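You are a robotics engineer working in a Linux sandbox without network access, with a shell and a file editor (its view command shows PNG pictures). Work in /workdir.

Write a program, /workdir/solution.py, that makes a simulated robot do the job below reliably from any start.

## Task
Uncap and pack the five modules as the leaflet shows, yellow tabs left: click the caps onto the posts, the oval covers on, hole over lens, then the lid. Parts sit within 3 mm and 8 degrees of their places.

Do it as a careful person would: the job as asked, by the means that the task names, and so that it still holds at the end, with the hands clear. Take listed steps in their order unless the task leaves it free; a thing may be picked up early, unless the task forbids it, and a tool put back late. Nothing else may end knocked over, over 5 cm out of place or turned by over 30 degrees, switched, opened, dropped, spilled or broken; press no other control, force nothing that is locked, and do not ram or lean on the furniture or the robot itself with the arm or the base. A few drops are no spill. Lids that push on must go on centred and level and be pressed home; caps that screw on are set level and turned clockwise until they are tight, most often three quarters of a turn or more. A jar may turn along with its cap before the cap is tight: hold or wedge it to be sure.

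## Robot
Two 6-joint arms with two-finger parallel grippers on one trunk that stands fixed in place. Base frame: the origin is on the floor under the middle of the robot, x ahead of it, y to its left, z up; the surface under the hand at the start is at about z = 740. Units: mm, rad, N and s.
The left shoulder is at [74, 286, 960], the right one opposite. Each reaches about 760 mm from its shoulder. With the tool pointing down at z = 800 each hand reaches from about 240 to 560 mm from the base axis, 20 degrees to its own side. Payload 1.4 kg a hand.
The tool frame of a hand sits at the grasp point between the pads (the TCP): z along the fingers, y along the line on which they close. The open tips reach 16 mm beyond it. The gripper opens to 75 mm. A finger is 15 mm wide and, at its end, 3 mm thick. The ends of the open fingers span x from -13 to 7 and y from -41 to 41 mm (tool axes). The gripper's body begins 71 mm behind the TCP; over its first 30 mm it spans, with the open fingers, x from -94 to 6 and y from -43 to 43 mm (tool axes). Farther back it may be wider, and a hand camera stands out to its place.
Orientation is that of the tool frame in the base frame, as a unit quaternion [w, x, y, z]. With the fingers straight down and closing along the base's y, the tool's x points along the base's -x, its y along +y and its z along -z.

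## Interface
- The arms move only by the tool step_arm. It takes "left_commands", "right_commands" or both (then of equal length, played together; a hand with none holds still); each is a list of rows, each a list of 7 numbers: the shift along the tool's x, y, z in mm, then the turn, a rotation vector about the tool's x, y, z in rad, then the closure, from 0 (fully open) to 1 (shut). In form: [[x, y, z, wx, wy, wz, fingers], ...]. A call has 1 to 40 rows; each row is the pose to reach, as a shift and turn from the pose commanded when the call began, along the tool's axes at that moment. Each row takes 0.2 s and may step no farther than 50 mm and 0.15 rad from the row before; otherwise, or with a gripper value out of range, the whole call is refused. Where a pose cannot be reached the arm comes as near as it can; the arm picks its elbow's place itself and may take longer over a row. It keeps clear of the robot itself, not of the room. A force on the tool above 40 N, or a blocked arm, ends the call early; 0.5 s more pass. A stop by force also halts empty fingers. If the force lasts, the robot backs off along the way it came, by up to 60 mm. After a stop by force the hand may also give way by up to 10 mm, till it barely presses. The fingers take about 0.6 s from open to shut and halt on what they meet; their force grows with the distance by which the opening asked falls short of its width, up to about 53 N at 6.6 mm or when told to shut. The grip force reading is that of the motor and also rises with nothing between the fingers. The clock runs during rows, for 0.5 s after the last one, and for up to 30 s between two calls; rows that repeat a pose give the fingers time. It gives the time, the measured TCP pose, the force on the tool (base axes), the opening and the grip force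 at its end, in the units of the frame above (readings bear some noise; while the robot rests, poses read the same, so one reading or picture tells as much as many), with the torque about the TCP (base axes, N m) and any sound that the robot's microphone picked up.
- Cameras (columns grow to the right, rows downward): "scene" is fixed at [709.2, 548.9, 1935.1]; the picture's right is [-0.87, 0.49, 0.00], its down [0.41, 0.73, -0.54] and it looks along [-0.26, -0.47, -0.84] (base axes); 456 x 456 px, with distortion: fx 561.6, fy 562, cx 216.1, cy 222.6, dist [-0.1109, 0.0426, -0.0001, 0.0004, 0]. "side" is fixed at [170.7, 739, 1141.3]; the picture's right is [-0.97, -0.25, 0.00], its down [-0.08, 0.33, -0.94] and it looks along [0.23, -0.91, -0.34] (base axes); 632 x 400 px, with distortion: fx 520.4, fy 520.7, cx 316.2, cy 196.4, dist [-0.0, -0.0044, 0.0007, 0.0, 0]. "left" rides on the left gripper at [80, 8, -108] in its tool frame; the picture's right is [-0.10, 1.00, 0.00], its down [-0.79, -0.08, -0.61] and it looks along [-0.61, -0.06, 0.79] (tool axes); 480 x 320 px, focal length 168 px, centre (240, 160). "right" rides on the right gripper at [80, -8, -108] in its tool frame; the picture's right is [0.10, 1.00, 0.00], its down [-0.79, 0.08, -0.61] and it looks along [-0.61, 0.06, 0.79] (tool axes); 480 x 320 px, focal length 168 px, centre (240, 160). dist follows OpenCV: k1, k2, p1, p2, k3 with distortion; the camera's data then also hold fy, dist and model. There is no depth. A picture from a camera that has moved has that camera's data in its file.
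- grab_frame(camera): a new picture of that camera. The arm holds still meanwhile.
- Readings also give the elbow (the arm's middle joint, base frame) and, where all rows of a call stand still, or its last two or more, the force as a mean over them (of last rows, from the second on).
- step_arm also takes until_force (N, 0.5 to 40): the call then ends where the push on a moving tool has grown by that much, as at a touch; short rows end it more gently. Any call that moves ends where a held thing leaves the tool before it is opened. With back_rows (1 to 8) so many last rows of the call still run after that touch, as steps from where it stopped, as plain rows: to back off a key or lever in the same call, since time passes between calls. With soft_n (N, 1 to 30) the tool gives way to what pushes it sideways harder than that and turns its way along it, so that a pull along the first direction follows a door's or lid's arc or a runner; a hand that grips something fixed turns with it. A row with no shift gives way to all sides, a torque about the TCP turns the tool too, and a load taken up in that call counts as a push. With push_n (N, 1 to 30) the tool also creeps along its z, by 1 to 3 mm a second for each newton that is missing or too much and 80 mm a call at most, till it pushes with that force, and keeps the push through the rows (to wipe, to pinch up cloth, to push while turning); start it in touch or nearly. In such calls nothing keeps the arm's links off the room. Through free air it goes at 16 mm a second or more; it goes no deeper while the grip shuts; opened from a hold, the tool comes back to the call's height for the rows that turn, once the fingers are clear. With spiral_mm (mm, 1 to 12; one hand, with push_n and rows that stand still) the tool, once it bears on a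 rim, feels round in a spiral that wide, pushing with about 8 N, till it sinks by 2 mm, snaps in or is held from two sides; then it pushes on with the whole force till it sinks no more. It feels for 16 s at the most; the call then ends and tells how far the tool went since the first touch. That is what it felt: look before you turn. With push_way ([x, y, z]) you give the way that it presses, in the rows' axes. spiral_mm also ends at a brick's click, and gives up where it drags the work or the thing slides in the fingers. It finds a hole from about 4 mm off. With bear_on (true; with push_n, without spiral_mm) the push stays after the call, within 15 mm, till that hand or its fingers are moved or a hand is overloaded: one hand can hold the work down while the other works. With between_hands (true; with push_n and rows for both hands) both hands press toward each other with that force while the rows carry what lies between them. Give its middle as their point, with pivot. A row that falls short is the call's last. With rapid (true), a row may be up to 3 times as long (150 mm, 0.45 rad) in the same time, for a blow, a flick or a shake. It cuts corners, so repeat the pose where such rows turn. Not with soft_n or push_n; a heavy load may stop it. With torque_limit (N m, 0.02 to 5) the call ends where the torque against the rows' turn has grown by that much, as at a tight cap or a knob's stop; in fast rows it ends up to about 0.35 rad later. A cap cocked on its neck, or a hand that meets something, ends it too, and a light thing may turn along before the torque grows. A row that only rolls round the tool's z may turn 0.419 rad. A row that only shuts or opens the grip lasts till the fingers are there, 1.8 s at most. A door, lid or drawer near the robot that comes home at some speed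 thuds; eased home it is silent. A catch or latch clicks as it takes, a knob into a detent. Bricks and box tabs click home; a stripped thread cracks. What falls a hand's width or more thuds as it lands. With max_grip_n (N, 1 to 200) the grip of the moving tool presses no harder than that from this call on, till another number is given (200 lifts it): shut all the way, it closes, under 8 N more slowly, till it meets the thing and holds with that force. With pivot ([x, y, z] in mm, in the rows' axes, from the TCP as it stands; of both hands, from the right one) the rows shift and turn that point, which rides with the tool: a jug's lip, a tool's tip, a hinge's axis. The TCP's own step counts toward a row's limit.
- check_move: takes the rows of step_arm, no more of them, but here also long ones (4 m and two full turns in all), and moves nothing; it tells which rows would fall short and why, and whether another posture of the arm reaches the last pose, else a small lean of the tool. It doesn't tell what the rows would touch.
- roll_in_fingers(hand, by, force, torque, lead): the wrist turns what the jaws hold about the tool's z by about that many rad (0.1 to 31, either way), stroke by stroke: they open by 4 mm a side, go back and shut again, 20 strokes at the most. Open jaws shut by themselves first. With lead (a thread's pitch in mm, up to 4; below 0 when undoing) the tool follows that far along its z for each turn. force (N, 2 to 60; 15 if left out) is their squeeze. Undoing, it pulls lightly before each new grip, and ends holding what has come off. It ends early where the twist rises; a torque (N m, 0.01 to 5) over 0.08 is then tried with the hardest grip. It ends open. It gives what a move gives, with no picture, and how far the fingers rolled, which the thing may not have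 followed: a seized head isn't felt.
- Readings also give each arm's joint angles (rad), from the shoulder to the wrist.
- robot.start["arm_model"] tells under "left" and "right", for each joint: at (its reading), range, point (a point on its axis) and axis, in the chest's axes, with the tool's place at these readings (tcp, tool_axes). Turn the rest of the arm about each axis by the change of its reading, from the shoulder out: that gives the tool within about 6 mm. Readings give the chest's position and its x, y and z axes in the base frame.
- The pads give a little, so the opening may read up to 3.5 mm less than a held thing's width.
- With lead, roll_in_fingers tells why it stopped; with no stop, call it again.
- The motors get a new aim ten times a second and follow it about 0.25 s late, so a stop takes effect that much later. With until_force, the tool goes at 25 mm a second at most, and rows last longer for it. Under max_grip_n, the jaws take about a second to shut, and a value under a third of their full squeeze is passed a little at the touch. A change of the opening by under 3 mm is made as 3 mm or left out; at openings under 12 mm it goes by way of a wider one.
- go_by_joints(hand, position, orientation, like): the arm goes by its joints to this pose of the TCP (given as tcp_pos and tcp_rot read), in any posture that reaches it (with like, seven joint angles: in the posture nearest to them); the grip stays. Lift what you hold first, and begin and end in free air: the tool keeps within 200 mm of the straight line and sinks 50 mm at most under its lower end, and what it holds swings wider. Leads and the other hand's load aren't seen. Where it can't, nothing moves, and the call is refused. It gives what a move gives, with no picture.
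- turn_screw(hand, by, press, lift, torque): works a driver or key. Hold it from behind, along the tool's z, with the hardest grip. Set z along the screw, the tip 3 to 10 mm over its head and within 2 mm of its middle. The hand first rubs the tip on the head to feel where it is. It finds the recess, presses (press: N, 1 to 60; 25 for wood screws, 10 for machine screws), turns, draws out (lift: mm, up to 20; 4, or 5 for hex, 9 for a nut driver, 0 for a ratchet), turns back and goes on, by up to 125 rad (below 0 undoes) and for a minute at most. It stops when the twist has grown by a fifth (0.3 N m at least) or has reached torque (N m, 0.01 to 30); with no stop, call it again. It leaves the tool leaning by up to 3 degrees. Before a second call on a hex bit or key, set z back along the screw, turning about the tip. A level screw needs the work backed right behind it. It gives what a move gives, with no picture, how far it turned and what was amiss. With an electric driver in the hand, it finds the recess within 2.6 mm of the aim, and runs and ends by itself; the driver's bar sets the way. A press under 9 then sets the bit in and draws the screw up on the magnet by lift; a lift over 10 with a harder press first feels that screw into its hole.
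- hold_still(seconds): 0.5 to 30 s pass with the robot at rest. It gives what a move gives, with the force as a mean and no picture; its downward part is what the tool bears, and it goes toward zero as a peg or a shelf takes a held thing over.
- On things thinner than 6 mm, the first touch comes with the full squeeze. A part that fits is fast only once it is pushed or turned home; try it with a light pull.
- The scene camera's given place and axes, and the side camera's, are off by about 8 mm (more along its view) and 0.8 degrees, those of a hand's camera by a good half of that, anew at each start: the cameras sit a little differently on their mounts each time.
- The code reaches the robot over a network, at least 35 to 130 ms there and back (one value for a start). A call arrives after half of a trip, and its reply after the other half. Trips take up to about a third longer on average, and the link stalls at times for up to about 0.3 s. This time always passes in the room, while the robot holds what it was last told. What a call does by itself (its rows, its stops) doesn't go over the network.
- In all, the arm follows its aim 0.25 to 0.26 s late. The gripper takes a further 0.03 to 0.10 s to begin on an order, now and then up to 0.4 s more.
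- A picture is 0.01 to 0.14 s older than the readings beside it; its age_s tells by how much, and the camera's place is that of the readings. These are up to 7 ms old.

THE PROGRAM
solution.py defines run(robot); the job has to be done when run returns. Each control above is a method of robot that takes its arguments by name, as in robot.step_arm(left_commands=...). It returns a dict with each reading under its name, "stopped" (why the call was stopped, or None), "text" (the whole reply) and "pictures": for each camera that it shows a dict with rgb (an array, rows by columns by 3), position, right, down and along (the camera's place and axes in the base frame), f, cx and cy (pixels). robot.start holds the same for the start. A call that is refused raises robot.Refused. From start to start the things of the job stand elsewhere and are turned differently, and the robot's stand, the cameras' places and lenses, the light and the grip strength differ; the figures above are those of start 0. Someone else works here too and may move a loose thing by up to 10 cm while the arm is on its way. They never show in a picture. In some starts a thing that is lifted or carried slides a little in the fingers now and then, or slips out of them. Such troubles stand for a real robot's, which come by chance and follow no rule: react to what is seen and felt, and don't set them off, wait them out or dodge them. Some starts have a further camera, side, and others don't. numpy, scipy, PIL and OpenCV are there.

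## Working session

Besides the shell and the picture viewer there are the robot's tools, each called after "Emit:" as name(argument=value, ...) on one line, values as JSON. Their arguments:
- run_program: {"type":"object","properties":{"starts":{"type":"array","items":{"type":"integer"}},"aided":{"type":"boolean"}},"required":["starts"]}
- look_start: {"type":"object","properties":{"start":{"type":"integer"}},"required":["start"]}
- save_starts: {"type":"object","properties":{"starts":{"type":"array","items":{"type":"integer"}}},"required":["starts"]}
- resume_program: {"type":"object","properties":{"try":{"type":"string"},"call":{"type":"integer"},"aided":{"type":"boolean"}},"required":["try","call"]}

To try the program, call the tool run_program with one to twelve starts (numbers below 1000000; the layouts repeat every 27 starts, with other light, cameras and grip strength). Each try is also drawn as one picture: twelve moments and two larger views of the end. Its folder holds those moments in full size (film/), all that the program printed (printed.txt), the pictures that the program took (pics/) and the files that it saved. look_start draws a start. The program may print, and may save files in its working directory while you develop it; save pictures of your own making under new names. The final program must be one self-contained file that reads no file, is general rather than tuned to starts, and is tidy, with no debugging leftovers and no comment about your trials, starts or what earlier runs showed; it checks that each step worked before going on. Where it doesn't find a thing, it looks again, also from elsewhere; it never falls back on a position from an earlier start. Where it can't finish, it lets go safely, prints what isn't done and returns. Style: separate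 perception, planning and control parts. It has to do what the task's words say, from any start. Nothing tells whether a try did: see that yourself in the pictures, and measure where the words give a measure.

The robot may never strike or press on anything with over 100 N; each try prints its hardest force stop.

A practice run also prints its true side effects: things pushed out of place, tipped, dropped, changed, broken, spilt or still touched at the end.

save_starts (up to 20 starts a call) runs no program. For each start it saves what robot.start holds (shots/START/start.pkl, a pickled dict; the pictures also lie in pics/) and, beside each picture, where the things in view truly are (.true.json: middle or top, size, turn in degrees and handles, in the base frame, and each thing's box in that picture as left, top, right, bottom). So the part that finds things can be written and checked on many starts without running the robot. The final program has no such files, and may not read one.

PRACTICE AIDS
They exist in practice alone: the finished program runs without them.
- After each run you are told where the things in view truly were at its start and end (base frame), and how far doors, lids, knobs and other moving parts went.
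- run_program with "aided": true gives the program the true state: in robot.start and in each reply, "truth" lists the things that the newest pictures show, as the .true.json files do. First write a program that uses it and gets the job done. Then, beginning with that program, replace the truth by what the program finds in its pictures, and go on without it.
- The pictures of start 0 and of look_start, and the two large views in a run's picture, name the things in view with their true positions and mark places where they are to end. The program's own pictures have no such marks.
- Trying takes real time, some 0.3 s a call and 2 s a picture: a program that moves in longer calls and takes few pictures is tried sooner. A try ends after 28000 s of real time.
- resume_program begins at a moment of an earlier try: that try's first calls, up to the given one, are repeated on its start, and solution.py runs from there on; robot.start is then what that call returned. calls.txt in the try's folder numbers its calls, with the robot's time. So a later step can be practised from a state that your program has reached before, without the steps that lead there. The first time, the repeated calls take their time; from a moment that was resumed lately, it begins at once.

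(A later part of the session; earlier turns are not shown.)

Emit:
run_program(starts=[810,812,813,814,815,816,819,825,826,827,828,829], aided=true)

```text
start 810: the program ran to its end; ended at 2693 s after 1449 calls; force stops 0; side effects: none; picture: runs/060_start810/film.png
truly, at the start (base frame, mm): blister strip middle [306.0, -141.0, 746.0], turned -94.0 degrees; sample module middle [430.0, 254.0, 758.0], turned -49.0 degrees; sample module middle [436.0, 149.0, 758.0], turned -144.0 degrees; sample module middle [373.0, 195.0, 758.0], turned 26.0 degrees; sample module middle [308.0, 241.0, 758.0], turned -104.0 degrees; sample module middle [315.0, 134.0, 758.0], turned 76.0 degrees; round transport cap middle [430.0, 254.0, 765.0], turned -49.0 degrees; oval face cover middle [667.0, -348.0, 745.0], turned 122.0 degrees; round transport cap middle [436.0, 149.0, 765.0], turned -144.0 degrees; oval face cover middle [463.0, -329.0, 753.0], turned 175.0 degrees; round transport cap middle [373.0, 195.0, 765.0], turned 26.0 degrees; oval face cover middle [510.0, -434.0, 753.0], turned 150.0 degrees; round transport cap middle [308.0, 241.0, 765.0], turned -104.0 degrees; oval face cover middle [389.0, -461.0, 745.0], turned 115.0 degrees; round transport cap middle [315.0, 134.0, 765.0], turned 76.0 degrees; oval face cover middle [472.0, -480.0, 753.0], turned -41.0 degrees
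truly, at the end (base frame, mm): blister strip middle [395.0, -119.0, 756.0], turned -90.0 degrees; sample module middle [394.0, -53.0, 761.0], turned -91.0 degrees; sample module middle [394.0, -120.0, 761.0], turned -91.0 degrees; sample module middle [394.0, -86.0, 761.0], turned -91.0 degrees; sample module middle [394.0, -187.0, 761.0], turned -91.0 degrees; sample module middle [394.0, -154.0, 761.0], turned -92.0 degrees; round transport cap middle [470.0, -165.0, 767.0], turned -77.0 degrees; oval face cover middle [394.0, -53.0, 768.0], turned -89.0 degrees; round transport cap middle [470.0, -120.0, 767.0], turned -89.0 degrees; oval face cover middle [394.0, -154.0, 768.0], turned -92.0 degrees; round transport cap middle [470.0, -75.0, 767.0], turned -172.0 degrees; oval face cover middle [394.0, -187.0, 768.0], turned -91.0 degrees; round transport cap middle [470.0, -30.0, 767.0], turned -41.0 degrees; oval face cover middle [394.0, -86.0, 768.0], turned -89.0 degrees; round transport cap middle [470.0, -210.0, 767.0], turned -163.0 degrees; oval face cover middle [394.0, -120.0, 768.0], turned -91.0 degrees
All five modules are packed.
calls 1449 cpu 444

start 812: the program ran to its end; ended at 1876 s after 1086 calls; force stops 0; side effects: none; picture: runs/060_start812/film.png
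truly, at the start (base frame, mm): blister strip middle [354.0, -274.0, 746.0], turned -90.0 degrees; sample module middle [539.0, 374.0, 758.0], turned -53.0 degrees; sample module middle [538.0, 269.0, 758.0], turned -148.0 degrees; sample module middle [478.0, 319.0, 758.0], turned 22.0 degrees; sample module middle [417.0, 369.0, 758.0], turned -108.0 degrees; sample module middle [416.0, 262.0, 758.0], turned 72.0 degrees; round transport cap middle [539.0, 374.0, 765.0], turned -53.0 degrees; oval face cover middle [509.0, -182.0, 745.0], turned -47.0 degrees; round transport cap middle [538.0, 269.0, 765.0], turned -148.0 degrees; oval face cover middle [494.0, -328.0, 753.0], turned 4.0 degrees; round transport cap middle [478.0, 319.0, 765.0], turned 22.0 degrees; oval face cover middle [546.0, -310.0, 753.0], turned 71.0 degrees; round transport cap middle [417.0, 369.0, 765.0], turned -108.0 degrees; oval face cover middle [454.0, -404.0, 753.0], turned 170.0 degrees; round transport cap middle [416.0, 262.0, 765.0], turned 72.0 degrees; oval face cover middle [352.0, -340.0, 747.0], turned 53.0 degrees
truly, at the end (base frame, mm): blister strip middle [395.0, -21.0, 756.0], turned -90.0 degrees; sample module middle [395.0, 46.0, 761.0], turned -88.0 degrees; sample module middle [393.0, 14.0, 761.0], turned -92.0 degrees; sample module middle [393.0, -55.0, 761.0], turned -91.0 degrees; sample module middle [394.0, -21.0, 761.0], turned -91.0 degrees; sample module middle [393.0, -89.0, 761.0], turned -92.0 degrees; round transport cap middle [470.0, -110.0, 767.0], turned -68.0 degrees; oval face cover middle [395.0, 46.0, 768.0], turned -88.0 degrees; round transport cap middle [470.0, -65.0, 767.0], turned -150.0 degrees; oval face cover middle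 [394.0, -21.0, 768.0], turned -90.0 degrees; round transport cap middle [470.0, 25.0, 767.0], turned 82.0 degrees; oval face cover middle [393.0, 14.0, 768.0], turned -90.0 degrees; round transport cap middle [470.0, -20.0, 767.0], turned 135.0 degrees; oval face cover middle [393.0, -89.0, 768.0], turned -90.0 degrees; round transport cap middle [470.0, 70.0, 767.0], turned 133.0 degrees; oval face cover middle [393.0, -55.0, 768.0], turned -90.0 degrees
All five modules are packed.
calls 1086 cpu 129

start 813: the program ran to its end; ended at 1882 s after 1063 calls; force stops 0; side effects: none; picture: runs/060_start813/film.png
truly, at the start (base frame, mm): blister strip middle [239.0, -15.0, 746.0], turned 120.0 degrees; sample module middle [375.0, 360.0, 758.0], turned -58.0 degrees; sample module middle [365.0, 255.0, 758.0], turned -153.0 degrees; sample module middle [310.0, 311.0, 758.0], turned 17.0 degrees; sample module middle [253.0, 366.0, 758.0], turned -113.0 degrees; sample module middle [243.0, 260.0, 758.0], turned 67.0 degrees; round transport cap middle [375.0, 360.0, 765.0], turned -58.0 degrees; oval face cover middle [410.0, -260.0, 753.0], turned -169.0 degrees; round transport cap middle [365.0, 255.0, 765.0], turned -153.0 degrees; oval face cover middle [402.0, -346.0, 753.0], turned 55.0 degrees; round transport cap middle [310.0, 311.0, 765.0], turned 17.0 degrees; oval face cover middle [471.0, -319.0, 753.0], turned 167.0 degrees; round transport cap middle [253.0, 366.0, 765.0], turned -113.0 degrees; oval face cover middle [305.0, -333.0, 745.0], turned 123.0 degrees; round transport cap middle [243.0, 260.0, 765.0], turned 67.0 degrees; oval face cover middle [460.0, -477.0, 745.0], turned 21.0 degrees
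truly, at the end (base frame, mm): blister strip middle [346.0, -21.0, 756.0], turned -90.0 degrees; sample module middle [346.0, 13.0, 761.0], turned -91.0 degrees; sample module middle [345.0, -54.0, 761.0], turned -91.0 degrees; sample module middle [346.0, -21.0, 761.0], turned -88.0 degrees; sample module middle [344.0, 46.0, 761.0], turned -87.0 degrees; round transport cap middle [420.0, -65.0, 767.0], turned 157.0 degrees; oval face cover middle [345.0, -54.0, 768.0], turned -90.0 degrees; round transport cap middle [420.0, 25.0, 767.0], turned 115.0 degrees; oval face cover middle [346.0, 13.0, 768.0], turned -89.0 degrees; round transport cap middle [420.0, -20.0, 767.0], turned -118.0 degrees; oval face cover middle [346.0, -21.0, 768.0], turned -89.0 degrees; round transport cap middle [420.0, 70.0, 767.0], turned -135.0 degrees; oval face cover middle [345.0, -88.0, 768.0], turned -88.0 degrees; round transport cap middle [420.0, -110.0, 767.0], turned 154.0 degrees; oval face cover middle [344.0, 46.0, 768.0], turned -89.0 degrees; blister lid middle [346.0, -21.0, 767.0], turned 90.0 degrees
All five modules are packed.
calls 1063 cpu 131

start 814: the program ran to its end; ended at 2140 s after 1253 calls; force stops 0; side effects: none; picture: runs/060_start814/film.png
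truly, at the start (base frame, mm): blister strip middle [359.0, -368.0, 746.0], turned -88.0 degrees; sample module middle [517.0, 262.0, 758.0], turned -59.0 degrees; sample module middle [506.0, 157.0, 758.0], turned -154.0 degrees; sample module middle [452.0, 213.0, 758.0], turned 16.0 degrees; sample module middle [396.0, 269.0, 758.0], turned -114.0 degrees; sample module middle [384.0, 163.0, 758.0], turned 66.0 degrees; round transport cap middle [517.0, 262.0, 765.0], turned -59.0 degrees; oval face cover middle [597.0, -386.0, 745.0], turned 95.0 degrees; round transport cap middle [506.0, 157.0, 765.0], turned -154.0 degrees; oval face cover middle [449.0, -404.0, 753.0], turned -108.0 degrees; round transport cap middle [452.0, 213.0, 765.0], turned 16.0 degrees; oval face cover middle [524.0, -385.0, 753.0], turned 150.0 degrees; round transport cap middle [396.0, 269.0, 765.0], turned -114.0 degrees; oval face cover middle [504.0, -511.0, 753.0], turned -107.0 degrees; round transport cap middle [384.0, 163.0, 765.0], turned 66.0 degrees; oval face cover middle [351.0, -495.0, 745.0], turned -93.0 degrees
truly, at the end (base frame, mm): blister strip middle [395.0, -121.0, 756.0], turned 90.0 degrees; sample module middle [394.0, -122.0, 761.0], turned -92.0 degrees; sample module middle [394.0, -54.0, 761.0], turned -92.0 degrees; sample module middle [395.0, -87.0, 761.0], turned -93.0 degrees; sample module middle [394.0, -155.0, 761.0], turned -91.0 degrees; sample module middle [394.0, -189.0, 761.0], turned -92.0 degrees; round transport cap middle [470.0, -210.0, 767.0], turned 179.0 degrees; oval face cover middle [394.0, -155.0, 768.0], turned -89.0 degrees; round transport cap middle [470.0, -75.0, 767.0], turned 170.0 degrees; oval face cover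 middle [395.0, -189.0, 768.0], turned -90.0 degrees; round transport cap middle [470.0, -165.0, 767.0], turned -97.0 degrees; oval face cover middle [395.0, -54.0, 768.0], turned -91.0 degrees; round transport cap middle [470.0, -120.0, 767.0], turned -135.0 degrees; oval face cover middle [395.0, -87.0, 768.0], turned -90.0 degrees; round transport cap middle [470.0, -30.0, 767.0], turned -75.0 degrees; oval face cover middle [394.0, -122.0, 768.0], turned -90.0 degrees
All five modules are packed.
calls 1253 cpu 183

start 815: the program ran to its end; ended at 2092 s after 1223 calls; force stops 1, the hardest at 40 N; side effects: none; picture: runs/060_start815/film.png
truly, at the start (base frame, mm): blister strip middle [356.0, -287.0, 746.0], turned -90.0 degrees; sample module middle [416.0, 344.0, 758.0], turned -50.0 degrees; sample module middle [420.0, 239.0, 758.0], turned -145.0 degrees; sample module middle [358.0, 286.0, 758.0], turned 25.0 degrees; sample module middle [294.0, 333.0, 758.0], turned -105.0 degrees; sample module middle [299.0, 226.0, 758.0], turned 75.0 degrees; round transport cap middle [416.0, 344.0, 765.0], turned -50.0 degrees; oval face cover middle [544.0, -48.0, 745.0], turned 6.0 degrees; round transport cap middle [420.0, 239.0, 765.0], turned -145.0 degrees; oval face cover middle [432.0, -285.0, 753.0], turned -1.0 degrees; round transport cap middle [358.0, 286.0, 765.0], turned 25.0 degrees; oval face cover middle [610.0, -281.0, 745.0], turned 162.0 degrees; round transport cap middle [294.0, 333.0, 765.0], turned -105.0 degrees; oval face cover middle [582.0, -379.0, 745.0], turned -127.0 degrees; round transport cap middle [299.0, 226.0, 765.0], turned 75.0 degrees; oval face cover middle [427.0, -385.0, 753.0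], turned -151.0 degrees
truly, at the end (base frame, mm): blister strip middle [396.0, -20.0, 756.0], turned -90.0 degrees; sample module middle [394.0, -54.0, 761.0], turned -87.0 degrees; sample module middle [394.0, -88.0, 761.0], turned -88.0 degrees; sample module middle [394.0, 49.0, 761.0], turned -88.0 degrees; sample module middle [394.0, -20.0, 761.0], turned -91.0 degrees; sample module middle [396.0, 15.0, 761.0], turned -89.0 degrees; round transport cap middle [470.0, -110.0, 767.0], turned 151.0 degrees; oval face cover middle [396.0, 15.0, 768.0], turned -88.0 degrees; round transport cap middle [470.0, 25.0, 767.0], turned -81.0 degrees; oval face cover middle [394.0, -88.0, 768.0], turned -89.0 degrees; round transport cap middle [470.0, -20.0, 767.0], turned 83.0 degrees; oval face cover middle [394.0, 49.0, 768.0], turned -90.0 degrees; round transport cap middle [470.0, -65.0, 767.0], turned 121.0 degrees; oval face cover middle [395.0, -20.0, 768.0], turned -90.0 degrees; round transport cap middle [470.0, 70.0, 767.0], turned 117.0 degrees; oval face cover middle [395.0, -54.0, 768.0], turned -89.0 degrees
All five modules are packed.
calls 1223 cpu 185

start 816: the program ran to its end; ended at 1840 s after 1057 calls; force stops 0; side effects: none; picture: runs/060_start816/film.png
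truly, at the start (base frame, mm): blister strip middle [308.0, -359.0, 746.0], turned -97.0 degrees; sample module middle [437.0, 296.0, 758.0], turned -65.0 degrees; sample module middle [414.0, 194.0, 758.0], turned -160.0 degrees; sample module middle [367.0, 255.0, 758.0], turned 10.0 degrees; sample module middle [317.0, 317.0, 758.0], turned -120.0 degrees; sample module middle [294.0, 213.0, 758.0], turned 60.0 degrees; round transport cap middle [437.0, 296.0, 765.0], turned -65.0 degrees; oval face cover middle [547.0, -251.0, 745.0], turned 74.0 degrees; round transport cap middle [414.0, 194.0, 765.0], turned -160.0 degrees; oval face cover middle [567.0, -168.0, 745.0], turned 174.0 degrees; round transport cap middle [367.0, 255.0, 765.0], turned 10.0 degrees; oval face cover middle [553.0, -327.0, 745.0], turned 79.0 degrees; round transport cap middle [317.0, 317.0, 765.0], turned -120.0 degrees; oval face cover middle [394.0, -364.0, 753.0], turned -136.0 degrees; round transport cap middle [294.0, 213.0, 765.0], turned 60.0 degrees; oval face cover middle [640.0, -329.0, 745.0], turned 10.0 degrees
truly, at the end (base frame, mm): blister strip middle [345.0, -70.0, 756.0], turned -90.0 degrees; sample module middle [344.0, -37.0, 761.0], turned -93.0 degrees; sample module middle [344.0, -138.0, 761.0], turned -92.0 degrees; sample module middle [344.0, -2.0, 761.0], turned -92.0 degrees; sample module middle [344.0, -103.0, 761.0], turned -92.0 degrees; sample module middle [344.0, -70.0, 761.0], turned -93.0 degrees; round transport cap middle [420.0, -70.0, 767.0], turned 155.0 degrees; oval face cover middle [344.0, -103.0, 768.0], turned -92.0 degrees; round transport cap middle [420.0, -25.0, 767.0], turned 74.0 degrees; oval face cover middle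 [344.0, -70.0, 768.0], turned -91.0 degrees; round transport cap middle [420.0, -115.0, 767.0], turned 117.0 degrees; oval face cover middle [344.0, -37.0, 768.0], turned -91.0 degrees; round transport cap middle [420.0, 20.0, 767.0], turned -111.0 degrees; oval face cover middle [344.0, -138.0, 768.0], turned -92.0 degrees; round transport cap middle [420.0, -160.0, 767.0], turned 78.0 degrees; oval face cover middle [345.0, -2.0, 768.0], turned -91.0 degrees
All five modules are packed.
calls 1057 cpu 142

start 819: the program ran to its end; ended at 1748 s after 1084 calls; force stops 0; side effects: none; picture: runs/060_start819/film.png
truly, at the start (base frame, mm): blister strip middle [293.0, -50.0, 746.0], turned -15.0 degrees; sample module middle [413.0, 482.0, 758.0], turned -41.0 degrees; sample module middle [433.0, 379.0, 758.0], turned -136.0 degrees; sample module middle [365.0, 416.0, 758.0], turned 34.0 degrees; sample module middle [294.0, 452.0, 758.0], turned -96.0 degrees; sample module middle [315.0, 347.0, 758.0], turned 84.0 degrees; round transport cap middle [413.0, 482.0, 765.0], turned -41.0 degrees; oval face cover middle [563.0, -24.0, 745.0], turned -170.0 degrees; round transport cap middle [433.0, 379.0, 765.0], turned -136.0 degrees; oval face cover middle [430.0, -189.0, 753.0], turned -169.0 degrees; round transport cap middle [365.0, 416.0, 765.0], turned 34.0 degrees; oval face cover middle [477.0, -186.0, 753.0], turned 24.0 degrees; round transport cap middle [294.0, 452.0, 765.0], turned -96.0 degrees; oval face cover middle [601.0, -191.0, 745.0], turned -158.0 degrees; round transport cap middle [315.0, 347.0, 765.0], turned 84.0 degrees; oval face cover middle [652.0, -233.0, 745.0], turned -56.0 degrees
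truly, at the end (base frame, mm): blister strip middle [396.0, 79.0, 756.0], turned -90.0 degrees; sample module middle [395.0, 11.0, 761.0], turned -93.0 degrees; sample module middle [395.0, 80.0, 761.0], turned -89.0 degrees; sample module middle [395.0, 45.0, 761.0], turned -94.0 degrees; sample module middle [394.0, 147.0, 761.0], turned -92.0 degrees; sample module middle [394.0, 114.0, 761.0], turned -90.0 degrees; round transport cap middle [470.0, -10.0, 767.0], turned 15.0 degrees; oval face cover middle [395.0, 114.0, 768.0], turned -90.0 degrees; round transport cap middle [470.0, 80.0, 767.0], turned -77.0 degrees; oval face cover middle [395.0, 147.0, 768.0], turned -90.0 degrees; round transport cap middle [470.0, 125.0, 767.0], turned -66.0 degrees; oval face cover middle [395.0, 11.0, 768.0], turned -91.0 degrees; round transport cap middle [470.0, 170.0, 767.0], turned -152.0 degrees; oval face cover middle [395.0, 80.0, 768.0], turned -90.0 degrees; round transport cap middle [470.0, 35.0, 767.0], turned -46.0 degrees; oval face cover middle [395.0, 45.0, 768.0], turned -93.0 degrees
All five modules are packed.
calls 1084 cpu 118

start 825: the program ran to its end; ended at 1857 s after 1073 calls; force stops 0; side effects: none; picture: runs/060_start825/film.png
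truly, at the start (base frame, mm): blister strip middle [354.0, -256.0, 746.0], turned -92.0 degrees; sample module middle [420.0, 362.0, 758.0], turned -35.0 degrees; sample module middle [452.0, 262.0, 758.0], turned -130.0 degrees; sample module middle [380.0, 291.0, 758.0], turned 40.0 degrees; sample module middle [305.0, 319.0, 758.0], turned -90.0 degrees; sample module middle [339.0, 218.0, 758.0], turned 90.0 degrees; round transport cap middle [420.0, 362.0, 765.0], turned -35.0 degrees; oval face cover middle [518.0, -232.0, 753.0], turned -148.0 degrees; round transport cap middle [452.0, 262.0, 765.0], turned -130.0 degrees; oval face cover middle [446.0, -227.0, 753.0], turned -132.0 degrees; round transport cap middle [380.0, 291.0, 765.0], turned 40.0 degrees; oval face cover middle [503.0, -292.0, 753.0], turned -166.0 degrees; round transport cap middle [305.0, 319.0, 765.0], turned -90.0 degrees; oval face cover middle [433.0, -393.0, 753.0], turned 67.0 degrees; round transport cap middle [339.0, 218.0, 765.0], turned 90.0 degrees; oval face cover middle [442.0, -336.0, 753.0], turned 161.0 degrees
truly, at the end (base frame, mm): blister strip middle [396.0, 29.0, 756.0], turned -90.0 degrees; sample module middle [395.0, 62.0, 761.0], turned -87.0 degrees; sample module middle [395.0, -5.0, 761.0], turned -90.0 degrees; sample module middle [397.0, -39.0, 761.0], turned -92.0 degrees; sample module middle [396.0, 29.0, 761.0], turned -89.0 degrees; sample module middle [395.0, 97.0, 761.0], turned -92.0 degrees; round transport cap middle [470.0, -15.0, 767.0], turned -142.0 degrees; oval face cover middle [397.0, -39.0, 768.0], turned -90.0 degrees; round transport cap middle [470.0, 120.0, 767.0], turned 151.0 degrees; oval face cover middle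 [395.0, 62.0, 768.0], turned -87.0 degrees; round transport cap middle [470.0, 30.0, 767.0], turned -90.0 degrees; oval face cover middle [395.0, -5.0, 768.0], turned -90.0 degrees; round transport cap middle [470.0, 75.0, 767.0], turned 174.0 degrees; oval face cover middle [395.0, 97.0, 768.0], turned -90.0 degrees; round transport cap middle [470.0, -60.0, 767.0], turned 105.0 degrees; oval face cover middle [396.0, 29.0, 768.0], turned -89.0 degrees
All five modules are packed.
calls 1073 cpu 131

start 826: the program ran to its end; ended at 2069 s after 1191 calls; force stops 0; side effects: none; picture: runs/060_start826/film.png
truly, at the start (base frame, mm): blister strip middle [353.0, -276.0, 746.0], turned -91.0 degrees; sample module middle [410.0, 358.0, 758.0], turned -59.0 degrees; sample module middle [398.0, 254.0, 758.0], turned -154.0 degrees; sample module middle [344.0, 310.0, 758.0], turned 16.0 degrees; sample module middle [288.0, 366.0, 758.0], turned -114.0 degrees; sample module middle [276.0, 260.0, 758.0], turned 66.0 degrees; round transport cap middle [410.0, 358.0, 765.0], turned -59.0 degrees; oval face cover middle [535.0, -159.0, 745.0], turned 38.0 degrees; round transport cap middle [398.0, 254.0, 765.0], turned -154.0 degrees; oval face cover middle [450.0, -230.0, 753.0], turned 156.0 degrees; round transport cap middle [344.0, 310.0, 765.0], turned 16.0 degrees; oval face cover middle [494.0, -269.0, 753.0], turned -72.0 degrees; round transport cap middle [288.0, 366.0, 765.0], turned -114.0 degrees; oval face cover middle [518.0, -386.0, 753.0], turned 16.0 degrees; round transport cap middle [276.0, 260.0, 765.0], turned 66.0 degrees; oval face cover middle [598.0, -400.0, 745.0], turned -32.0 degrees
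truly, at the end (base frame, mm): blister strip middle [395.0, -21.0, 756.0], turned -90.0 degrees; sample module middle [394.0, 48.0, 761.0], turned -89.0 degrees; sample module middle [394.0, -55.0, 761.0], turned -93.0 degrees; sample module middle [394.0, -89.0, 761.0], turned -91.0 degrees; sample module middle [394.0, 12.0, 761.0], turned -90.0 degrees; sample module middle [394.0, -21.0, 761.0], turned -92.0 degrees; round transport cap middle [470.0, -110.0, 767.0], turned -86.0 degrees; oval face cover middle [394.0, -89.0, 768.0], turned -92.0 degrees; round transport cap middle [470.0, -20.0, 767.0], turned 70.0 degrees; oval face cover middle [394.0, 48.0, 768.0], turned -90.0 degrees; round transport cap middle [470.0, 70.0, 767.0], turned 75.0 degrees; oval face cover middle [394.0, -21.0, 768.0], turned -90.0 degrees; round transport cap middle [470.0, 25.0, 767.0], turned 108.0 degrees; oval face cover middle [394.0, -55.0, 768.0], turned -91.0 degrees; round transport cap middle [470.0, -65.0, 767.0], turned 16.0 degrees; oval face cover middle [394.0, 12.0, 768.0], turned -91.0 degrees
All five modules are packed.
calls 1191 cpu 148

start 827: the program ran to its end; ended at 1942 s after 1106 calls; force stops 0; side effects: none; picture: runs/060_start827/film.png
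truly, at the start (base frame, mm): blister strip middle [298.0, -241.0, 746.0], turned 85.0 degrees; sample module middle [425.0, 366.0, 758.0], turned -73.0 degrees; sample module middle [390.0, 267.0, 758.0], turned -168.0 degrees; sample module middle [350.0, 334.0, 758.0], turned 2.0 degrees; sample module middle [309.0, 402.0, 758.0], turned -128.0 degrees; sample module middle [273.0, 301.0, 758.0], turned 52.0 degrees; round transport cap middle [425.0, 366.0, 765.0], turned -73.0 degrees; oval face cover middle [429.0, -174.0, 745.0], turned 94.0 degrees; round transport cap middle [390.0, 267.0, 765.0], turned -168.0 degrees; oval face cover middle [440.0, -267.0, 753.0], turned -81.0 degrees; round transport cap middle [350.0, 334.0, 765.0], turned 2.0 degrees; oval face cover middle [593.0, -218.0, 745.0], turned -170.0 degrees; round transport cap middle [309.0, 402.0, 765.0], turned -128.0 degrees; oval face cover middle [521.0, -216.0, 745.0], turned -16.0 degrees; round transport cap middle [273.0, 301.0, 765.0], turned 52.0 degrees; oval face cover middle [430.0, -404.0, 753.0], turned 96.0 degrees
truly, at the end (base frame, mm): blister strip middle [345.0, 31.0, 756.0], turned 90.0 degrees; sample module middle [344.0, 64.0, 761.0], turned -91.0 degrees; sample module middle [344.0, 98.0, 761.0], turned -92.0 degrees; sample module middle [344.0, 30.0, 761.0], turned -93.0 degrees; sample module middle [344.0, -36.0, 761.0], turned -92.0 degrees; sample module middle [345.0, -4.0, 761.0], turned -90.0 degrees; round transport cap middle [420.0, 120.0, 767.0], turned -131.0 degrees; oval face cover middle [344.0, 64.0, 768.0], turned -89.0 degrees; round transport cap middle [420.0, 75.0, 767.0], turned 114.0 degrees; oval face cover middle [344.0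, -36.0, 768.0], turned -90.0 degrees; round transport cap middle [420.0, -60.0, 767.0], turned -149.0 degrees; oval face cover middle [344.0, 98.0, 768.0], turned -91.0 degrees; round transport cap middle [420.0, 30.0, 767.0], turned 106.0 degrees; oval face cover middle [345.0, -4.0, 768.0], turned -90.0 degrees; round transport cap middle [420.0, -15.0, 767.0], turned -119.0 degrees; oval face cover middle [344.0, 30.0, 768.0], turned -92.0 degrees
All five modules are packed.
calls 1098 cpu 172

start 828: the program ran to its end; ended at 1991 s after 1174 calls; force stops 0; side effects: none; picture: runs/060_start828/film.png
truly, at the start (base frame, mm): blister strip middle [354.0, -297.0, 746.0], turned -83.0 degrees; sample module middle [530.0, 254.0, 758.0], turned -84.0 degrees; sample module middle [476.0, 164.0, 758.0], turned -179.0 degrees; sample module middle [450.0, 238.0, 758.0], turned -9.0 degrees; sample module middle [423.0, 313.0, 758.0], turned -139.0 degrees; sample module middle [368.0, 221.0, 758.0], turned 41.0 degrees; round transport cap middle [530.0, 254.0, 765.0], turned -84.0 degrees; oval face cover middle [566.0, -296.0, 745.0], turned 77.0 degrees; round transport cap middle [476.0, 164.0, 765.0], turned -179.0 degrees; oval face cover middle [460.0, -324.0, 753.0], turned -105.0 degrees; round transport cap middle [450.0, 238.0, 765.0], turned -9.0 degrees; oval face cover middle [608.0, -436.0, 745.0], turned 42.0 degrees; round transport cap middle [423.0, 313.0, 765.0], turned -139.0 degrees; oval face cover middle [597.0, -490.0, 745.0], turned -90.0 degrees; round transport cap middle [368.0, 221.0, 765.0], turned 41.0 degrees; oval face cover middle [504.0, -496.0, 745.0], turned 23.0 degrees
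truly, at the end (base frame, mm): blister strip middle [396.0, -71.0, 756.0], turned -90.0 degrees; sample module middle [397.0, -37.0, 761.0], turned -89.0 degrees; sample module middle [397.0, -104.0, 761.0], turned -90.0 degrees; sample module middle [397.0, -70.0, 761.0], turned -88.0 degrees; sample module middle [396.0, -3.0, 761.0], turned -88.0 degrees; sample module middle [397.0, -138.0, 761.0], turned -87.0 degrees; round transport cap middle [470.0, -160.0, 767.0], turned 157.0 degrees; oval face cover middle [397.0, -104.0, 768.0], turned -90.0 degrees; round transport cap middle [470.0, -25.0, 767.0], turned -105.0 degrees; oval face cover middle [397.0, -138.0, 768.0], turned -89.0 degrees; round transport cap middle [470.0, -115.0, 767.0], turned -30.0 degrees; oval face cover middle [397.0, -70.0, 768.0], turned -89.0 degrees; round transport cap middle [470.0, -70.0, 767.0], turned 74.0 degrees; oval face cover middle [396.0, -3.0, 768.0], turned -86.0 degrees; round transport cap middle [470.0, 20.0, 767.0], turned 104.0 degrees; oval face cover middle [397.0, -37.0, 768.0], turned -90.0 degrees
All five modules are packed.
calls 1174 cpu 154

start 829: the program ran to its end; ended at 2060 s after 1154 calls; force stops 0; side effects: none; picture: runs/060_start829/film.png
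truly, at the start (base frame, mm): blister strip middle [344.0, -339.0, 746.0], turned -94.0 degrees; sample module middle [403.0, 298.0, 758.0], turned -59.0 degrees; sample module middle [392.0, 193.0, 758.0], turned -154.0 degrees; sample module middle [338.0, 249.0, 758.0], turned 16.0 degrees; sample module middle [281.0, 305.0, 758.0], turned -114.0 degrees; sample module middle [270.0, 199.0, 758.0], turned 66.0 degrees; round transport cap middle [403.0, 298.0, 765.0], turned -59.0 degrees; oval face cover middle [589.0, -325.0, 745.0], turned 129.0 degrees; round transport cap middle [392.0, 193.0, 765.0], turned -154.0 degrees; oval face cover middle [505.0, -272.0, 753.0], turned 173.0 degrees; round transport cap middle [338.0, 249.0, 765.0], turned 16.0 degrees; oval face cover middle [527.0, -348.0, 753.0], turned -20.0 degrees; round transport cap middle [281.0, 305.0, 765.0], turned -114.0 degrees; oval face cover middle [461.0, -397.0, 753.0], turned -80.0 degrees; round transport cap middle [270.0, 199.0, 765.0], turned 66.0 degrees; oval face cover middle [392.0, -426.0, 745.0], turned 58.0 degrees
truly, at the end (base frame, mm): blister strip middle [395.0, -70.0, 756.0], turned -90.0 degrees; sample module middle [394.0, -37.0, 761.0], turned -90.0 degrees; sample module middle [394.0, -138.0, 761.0], turned -91.0 degrees; sample module middle [394.0, -70.0, 761.0], turned -89.0 degrees; sample module middle [395.0, -2.0, 761.0], turned -88.0 degrees; sample module middle [394.0, -104.0, 761.0], turned -91.0 degrees; round transport cap middle [470.0, -25.0, 767.0], turned 165.0 degrees; oval face cover middle [394.0, -37.0, 768.0], turned -90.0 degrees; round transport cap middle [470.0, 20.0, 767.0], turned 72.0 degrees; oval face cover middle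 [394.0, -138.0, 768.0], turned -90.0 degrees; round transport cap middle [470.0, -115.0, 767.0], turned 44.0 degrees; oval face cover middle [395.0, -2.0, 768.0], turned -88.0 degrees; round transport cap middle [470.0, -160.0, 767.0], turned 145.0 degrees; oval face cover middle [394.0, -70.0, 768.0], turned -90.0 degrees; round transport cap middle [470.0, -70.0, 767.0], turned 102.0 degrees; oval face cover middle [394.0, -104.0, 768.0], turned -91.0 degrees
All five modules are packed.
calls 1154 cpu 223
```

```bash
cd /workdir; for d in runs/060_*; do echo "== $d"; grep -c "" $d/dev.txt; grep "TROUBLE\|CRASH" $d/dev.txt | cut -c1-200; done; tail -30 runs/060_start813/dev.txt | cut -c1-220
```

```text
== runs/060_start810
1081
TROUBLE the blister is not where it was
TROUBLE what seemed a lying capped module is a capped module
TROUBLE the left hand did not get through: stopped in row 5 (left hand): the held thing left the tool; the commanded pose is now the measured one
TROUBLE the module slipped out of the fingers
TROUBLE the lying cover is not where it was
TROUBLE what seemed a module is a lying module
TROUBLE the lying module does not show clearly
TROUBLE what seemed a lying module is a module
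TROUBLE what seemed a lying cover is a cover
== runs/060_start812
907
== runs/060_start813
848
== runs/060_start814
996
TROUBLE the cap has shifted in the fingers
TROUBLE the cap is not where it was
TROUBLE what seemed a lying cap is a cap
TROUBLE the fingers did not close on the cover
== runs/060_start815
1421
TROUBLE the module is not where it was
TROUBLE the fingers did not close on the cover
TROUBLE what seemed a cover is a lying cover
TROUBLE the lying cover needs another grip to be stood up
== runs/060_start816
823
== runs/060_start819
833
== runs/060_start825
851
TROUBLE the cover is not where it was
== runs/060_start826
934
TROUBLE the cover has shifted in the fingers
== runs/060_start827
853
TROUBLE the fingers did not close on the module
TROUBLE the module is not where it was
== runs/060_start828
912
== runs/060_start829
928
TROUBLE the right hand did not get through: stopped in row 7 (right hand): the held thing left the tool; the commanded pose is now the measured one
TROUBLE the module slipped out of the fingers
TROUBLE the module is not where it was
    in hand False 0.58 [0.01 0.04 0.03] [ 0.06 -0.03 -0.04]
    1021 held cover [345.  -19.9 763.7] yaw -88 err [ 0.9 -0.9  0.9] yaw 1.0 front 0.94
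    centred [-0.2  0.3  0.8  0.8  0.   1.7]
checkpoint 1023 cpu 126
checkpoint 1023 cpu 126
  plan lid right cost 2.0 final True lean 8 askew 0 open 55.8 [344.72 -20.08 755.46]
    1025 recognise lid [ 242.3 -357.1  739.8] yaw 91  
    1027 sight lid [ 242.4 -357.2  740. ] yaw 91  
    1029 sight lid [ 242.5 -357.1  740.1] yaw 91  
    hovering [-1.22  0.29 19.55]
    arrived [-1.62  0.62 -0.49] [-1.2  0.7  1.9]
    settled [-1.62  0.62 -0.49]
    closed 48.8 expected 49.1
    in hand False 0.66 [-0.41  0.06 -0.27] [ 0.05 -0.17  0.21]
    1033 held lid [ 238.1 -356.6  760.4] yaw 91  
  deliver lid 0 cost 0.0 True
    gauge -0.5 0.280 0.208 0.48
    gauged [-0.71 -0.22  1.48  0.17  0.84  0.09]
    plate 203 0.88 [-0.14 -0.58 -0.03]
    plate 168 0.88 [-0.32 -0.02 -0.03]
    plate 162 0.85 [ 0.03 -0.04 -0.  ]
    hovers [ 0.22  0.11  7.27 -0.16 -0.13 -0.29]
checkpoint 1049 cpu 131
checkpoint 1051 cpu 131
    plate 234 0.96 [-1.82 -0.68 -0.09]
    push 6 [-4.7  4.3  8.5] [342.23 -19.83 792.8 ] 0.0
    push 10 [-4.2  3.9 13.2] [342.41 -20.12 791.41] 0.0
   # 1060 step_arm None ['heard: snap']
    push 15 [-3.8  1.1 17.2] [341.68 -19.86 789.97] 0.0
checkpoint 1062 cpu 131
```

```bash
cd /workdir; ls runs/060_start813 runs/060_start813/film; wc -l src/*; cat runs/060_start813/printed.txt | tail
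```

```text
runs/060_start813:
calls.txt
ck1010.pkl
ck1023.pkl
ck104.pkl
ck1049.pkl
ck1051.pkl
ck1062.pkl
ck129.pkl
ck132.pkl
ck179.pkl
ck188.pkl
ck216.pkl
ck263.pkl
ck271.pkl
ck297.pkl
ck345.pkl
ck354.pkl
ck36.pkl
ck381.pkl
ck430.pkl
ck440.pkl
ck472.pkl
ck549.pkl
ck567.pkl
ck576.pkl
ck597.pkl
ck60.pkl
ck605.pkl
ck607.pkl
ck622.pkl
ck630.pkl
ck632.pkl
ck664.pkl
ck672.pkl
ck674.pkl
ck694.pkl
ck702.pkl
ck704.pkl
ck723.pkl
ck731.pkl
ck733.pkl
ck767.pkl
ck780.pkl
ck799.pkl
ck827.pkl
ck841.pkl
ck862.pkl
ck890.pkl
ck903.pkl
ck92.pkl
ck924.pkl
ck955.pkl
ck968.pkl
dev.txt
film
film.png
fits.pks
log.pks
pics
printed.txt
solution.py

runs/060_start813/film:
00_0s.png
01_63s.png
02_115s.png
03_206s.png
04_317s.png
05_446s.png
06_685s.png
07_892s.png
08_1096s.png
09_1354s.png
10_1584s.png
11_1882s.png
   206 src/a_geometry.py
   349 src/b_shapes.py
   405 src/c_vision.py
   383 src/d_scene.py
   469 src/e_plan.py
   354 src/f_arm.py
   644 src/g_skills.py
   352 src/h_job.py
    65 src/z_dev.py
  3227 total
All five modules are packed.
calls 1063 cpu 131
```

View /workdir/runs/060_start813/film.png

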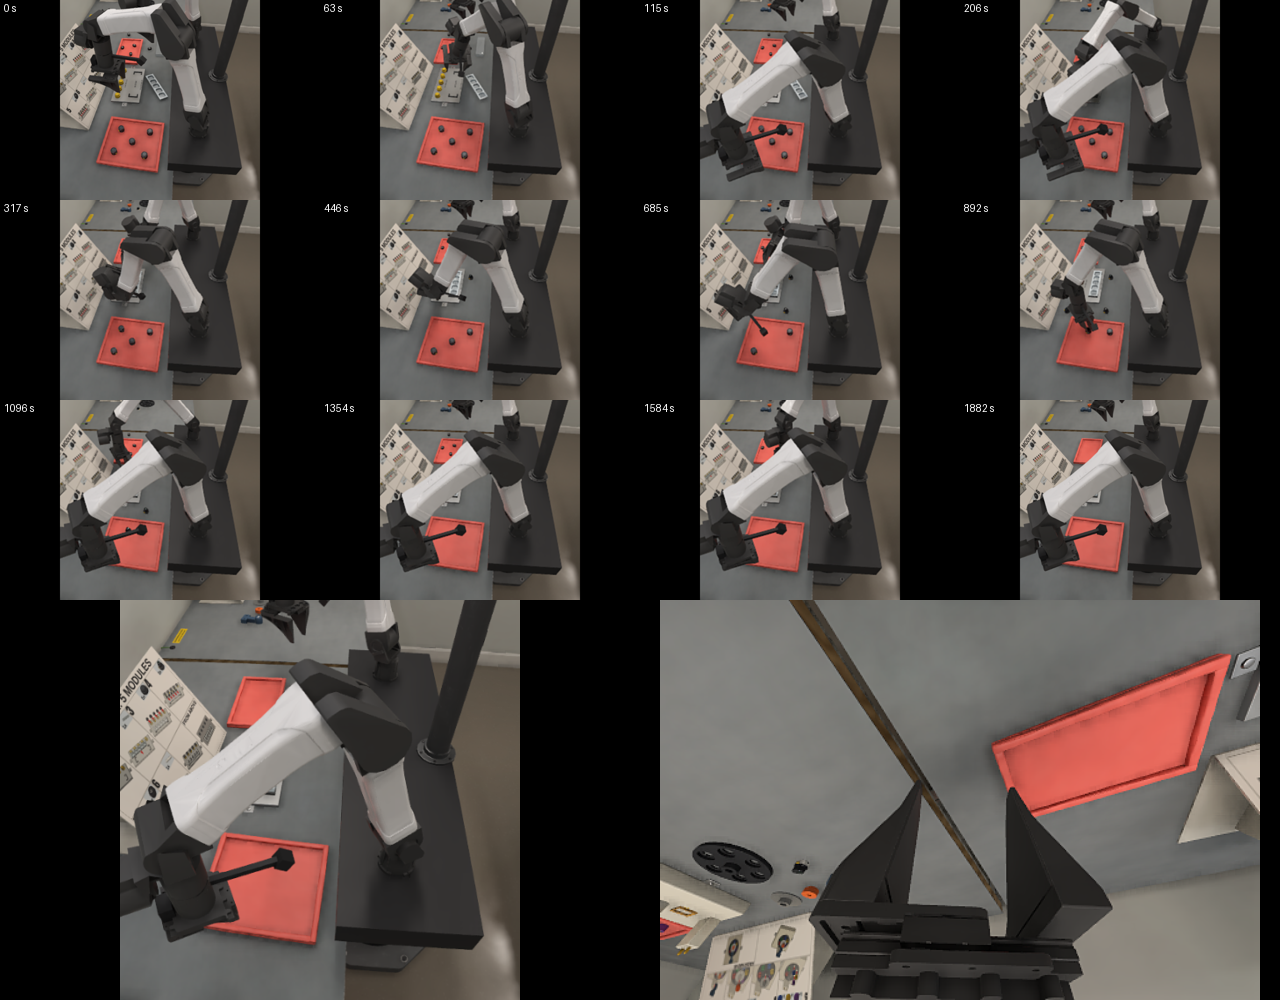

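```bash
cd /workdir; grep -n "lid" src/h_job.py src/g_skills.py | cut -c1-170; for d in runs/060_*; do echo "== $d"; tail -8 $d/dev.txt | grep "push\|heard\|plate" | cut -c1-150; done
```

```text
src/h_job.py:11:             COVER: "covers on the modules", LID: "the lid on the blister"}
src/h_job.py:150:        """Let the lid slip over the blister by its own weight."""
src/h_job.py:151:        lid, seating, clicks = arm.load, SEATINGS[LID], self.link.clicks
src/h_job.py:152:        self.measure_lid(arm)
src/h_job.py:155:        lid.pose, lid.seat = goal, 0
src/h_job.py:158:            lid.home = True
src/h_job.py:159:            self.press_home(lid)
src/g_skills.py:202:        held, slid = Thing(kind, thing.pose), Thing(kind, thing.pose)
src/g_skills.py:204:        slid.doubt(16 * held.covariance)
src/g_skills.py:206:        if share < enough and slid.refine(shot, 7, turns, enough=max(enough, share + 0.27)):
src/g_skills.py:207:            held = slid
src/g_skills.py:210:        dbg('    in hand', held is slid, '%.2f' % share, inverse(arm.tool)[:3, :3] @ (held.pose - thing.pose)[:3, 3], pose_step(inverse(thing.pose) @ 
src/g_skills.py:266:        """Whether a plan for the thing's former pose still holds. The ends of the clear lid show only roughly."""
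src/g_skills.py:485:    def measure_lid(self, arm):
src/g_skills.py:486:        """See exactly how the clear lid sits in the fingers: it shows best before a red tray."""
src/g_skills.py:490:            frame = gauge_lid(self.look(arm), arm.load.pose)
src/g_skills.py:497:        """Hold the lid exactly over its seat, where there is but a millimetre of play."""
== runs/060_start810
    plate 175 0.98 [-0.03  0.12 -0.08]
    push 6 [-2.3 -0.4 11.9] [ 395.6  -120.47  793.12] 0.0
   # 1446 step_arm None ['heard: snap']
    push 10 [-1.3 -0.6 16.1] [ 394.9  -120.76  792.12] 0.0
== runs/060_start812
    plate 156 0.93 [-0.04 -0.21 -0.05]
    plate 178 0.94 [-0.41  0.53 -0.16]
   # 1083 step_arm None ['heard: snap']
    push 6 [ 1.1 -1.3 11.5] [392.47 -21.08 791.19] 0.0
== runs/060_start813
    plate 234 0.96 [-1.82 -0.68 -0.09]
    push 6 [-4.7  4.3  8.5] [342.23 -19.83 792.8 ] 0.0
    push 10 [-4.2  3.9 13.2] [342.41 -20.12 791.41] 0.0
   # 1060 step_arm None ['heard: snap']
    push 15 [-3.8  1.1 17.2] [341.68 -19.86 789.97] 0.0
== runs/060_start814
    plate 215 0.96 [-0.15  0.12  0.  ]
    push 6 [-0.5  1.5  8.8] [ 391.76 -121.25  792.85] 0.0
    push 10 [-0.2  0.2 13.2] [ 391.51 -121.59  792.01] 0.0
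   # 1249 step_arm None ['heard: snap']
    push 15 [ 0.   1.2 18.9] [ 391.09 -121.82  790.22] 0.0
== runs/060_start815
    push 10 [-2.4  2.7 12.7] [391.97 -19.52 791.05] 0.0
   # 1219 step_arm None ['heard: snap', 'stops so far: 2, the hardest at 40 N']
    push 15 [-1.2  0.3 17.6] [391.67 -19.29 789.16] 0.0
== runs/060_start816
    push 6 [-2.4  1.8 10.6] [338.59 -68.54 791.93] 0.0
    push 10 [ 1.1 -2.2 15.6] [338.31 -68.22 791.25] 0.0
    push 15 [-0.2 -0.1 20.2] [338.03 -67.83 790.35] 0.0
    push 19 [-0.6  0.7 22.7] [337.58 -67.31 789.38] 0.0
   # 1056 step_arm None ['heard: snap']
== runs/060_start819
    plate 193 0.95 [-0.29  0.29 -0.14]
    push 6 [ 0.2 -0.7 12.5] [392.91  80.69 792.25] 0.0
   # 1079 step_arm None ['heard: snap']
    push 10 [-0.6 -1.4 15.6] [392.3   81.02 790.81] 0.0
== runs/060_start825
    plate 196 0.97 [0.4  0.05 0.03]
    push 6 [-1.3  0.4  9.6] [394.35  29.21 792.45] 0.0
   # 1068 step_arm None ['heard: snap']
    push 10 [-0.2 -1.4 14.2] [394.04  29.53 790.52] 0.0
== runs/060_start826
    plate 209 0.94 [ 0.05  0.13 -0.13]
    push 6 [ 1.2 -3.3 12.3] [394.41 -20.75 791.91] 0.0
   # 1187 step_arm None ['heard: snap']
    push 10 [-0.7 -0.4 15.2] [393.53 -20.68 790.36] 0.0
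== runs/060_start827
    plate 211 0.94 [-0.47  0.24 -0.21]
    push 6 [-1.1 -0.3 10.6] [342.95  27.35 792.98] 0.0
    push 10 [-0.4  0.7 13.6] [342.63  27.74 792.09] 0.0
   # 1094 step_arm None ['heard: snap']
    push 15 [-0.2 -0.7 18.8] [342.01  27.99 790.73] 0.0
== runs/060_start828
    plate 205 0.94 [ 0.19 -0.54  0.03]
    push 6 [ 1.7  1.2 11.4] [392.12 -70.78 791.68] 0.0
   # 1170 step_arm None ['heard: snap']
    push 10 [ 1.1  1.9 15.5] [391.02 -71.05 789.45] 0.0
== runs/060_start829
    plate 166 0.97 [0.02 0.52 0.03]
    push 6 [-2.9 -1.2 10.8] [394.45 -68.74 793.3 ] 0.0
   # 1151 step_arm None ['heard: snap']
    push 10 [-2.  -0.4 15.2] [394.21 -69.4  792.06] 0.0
```

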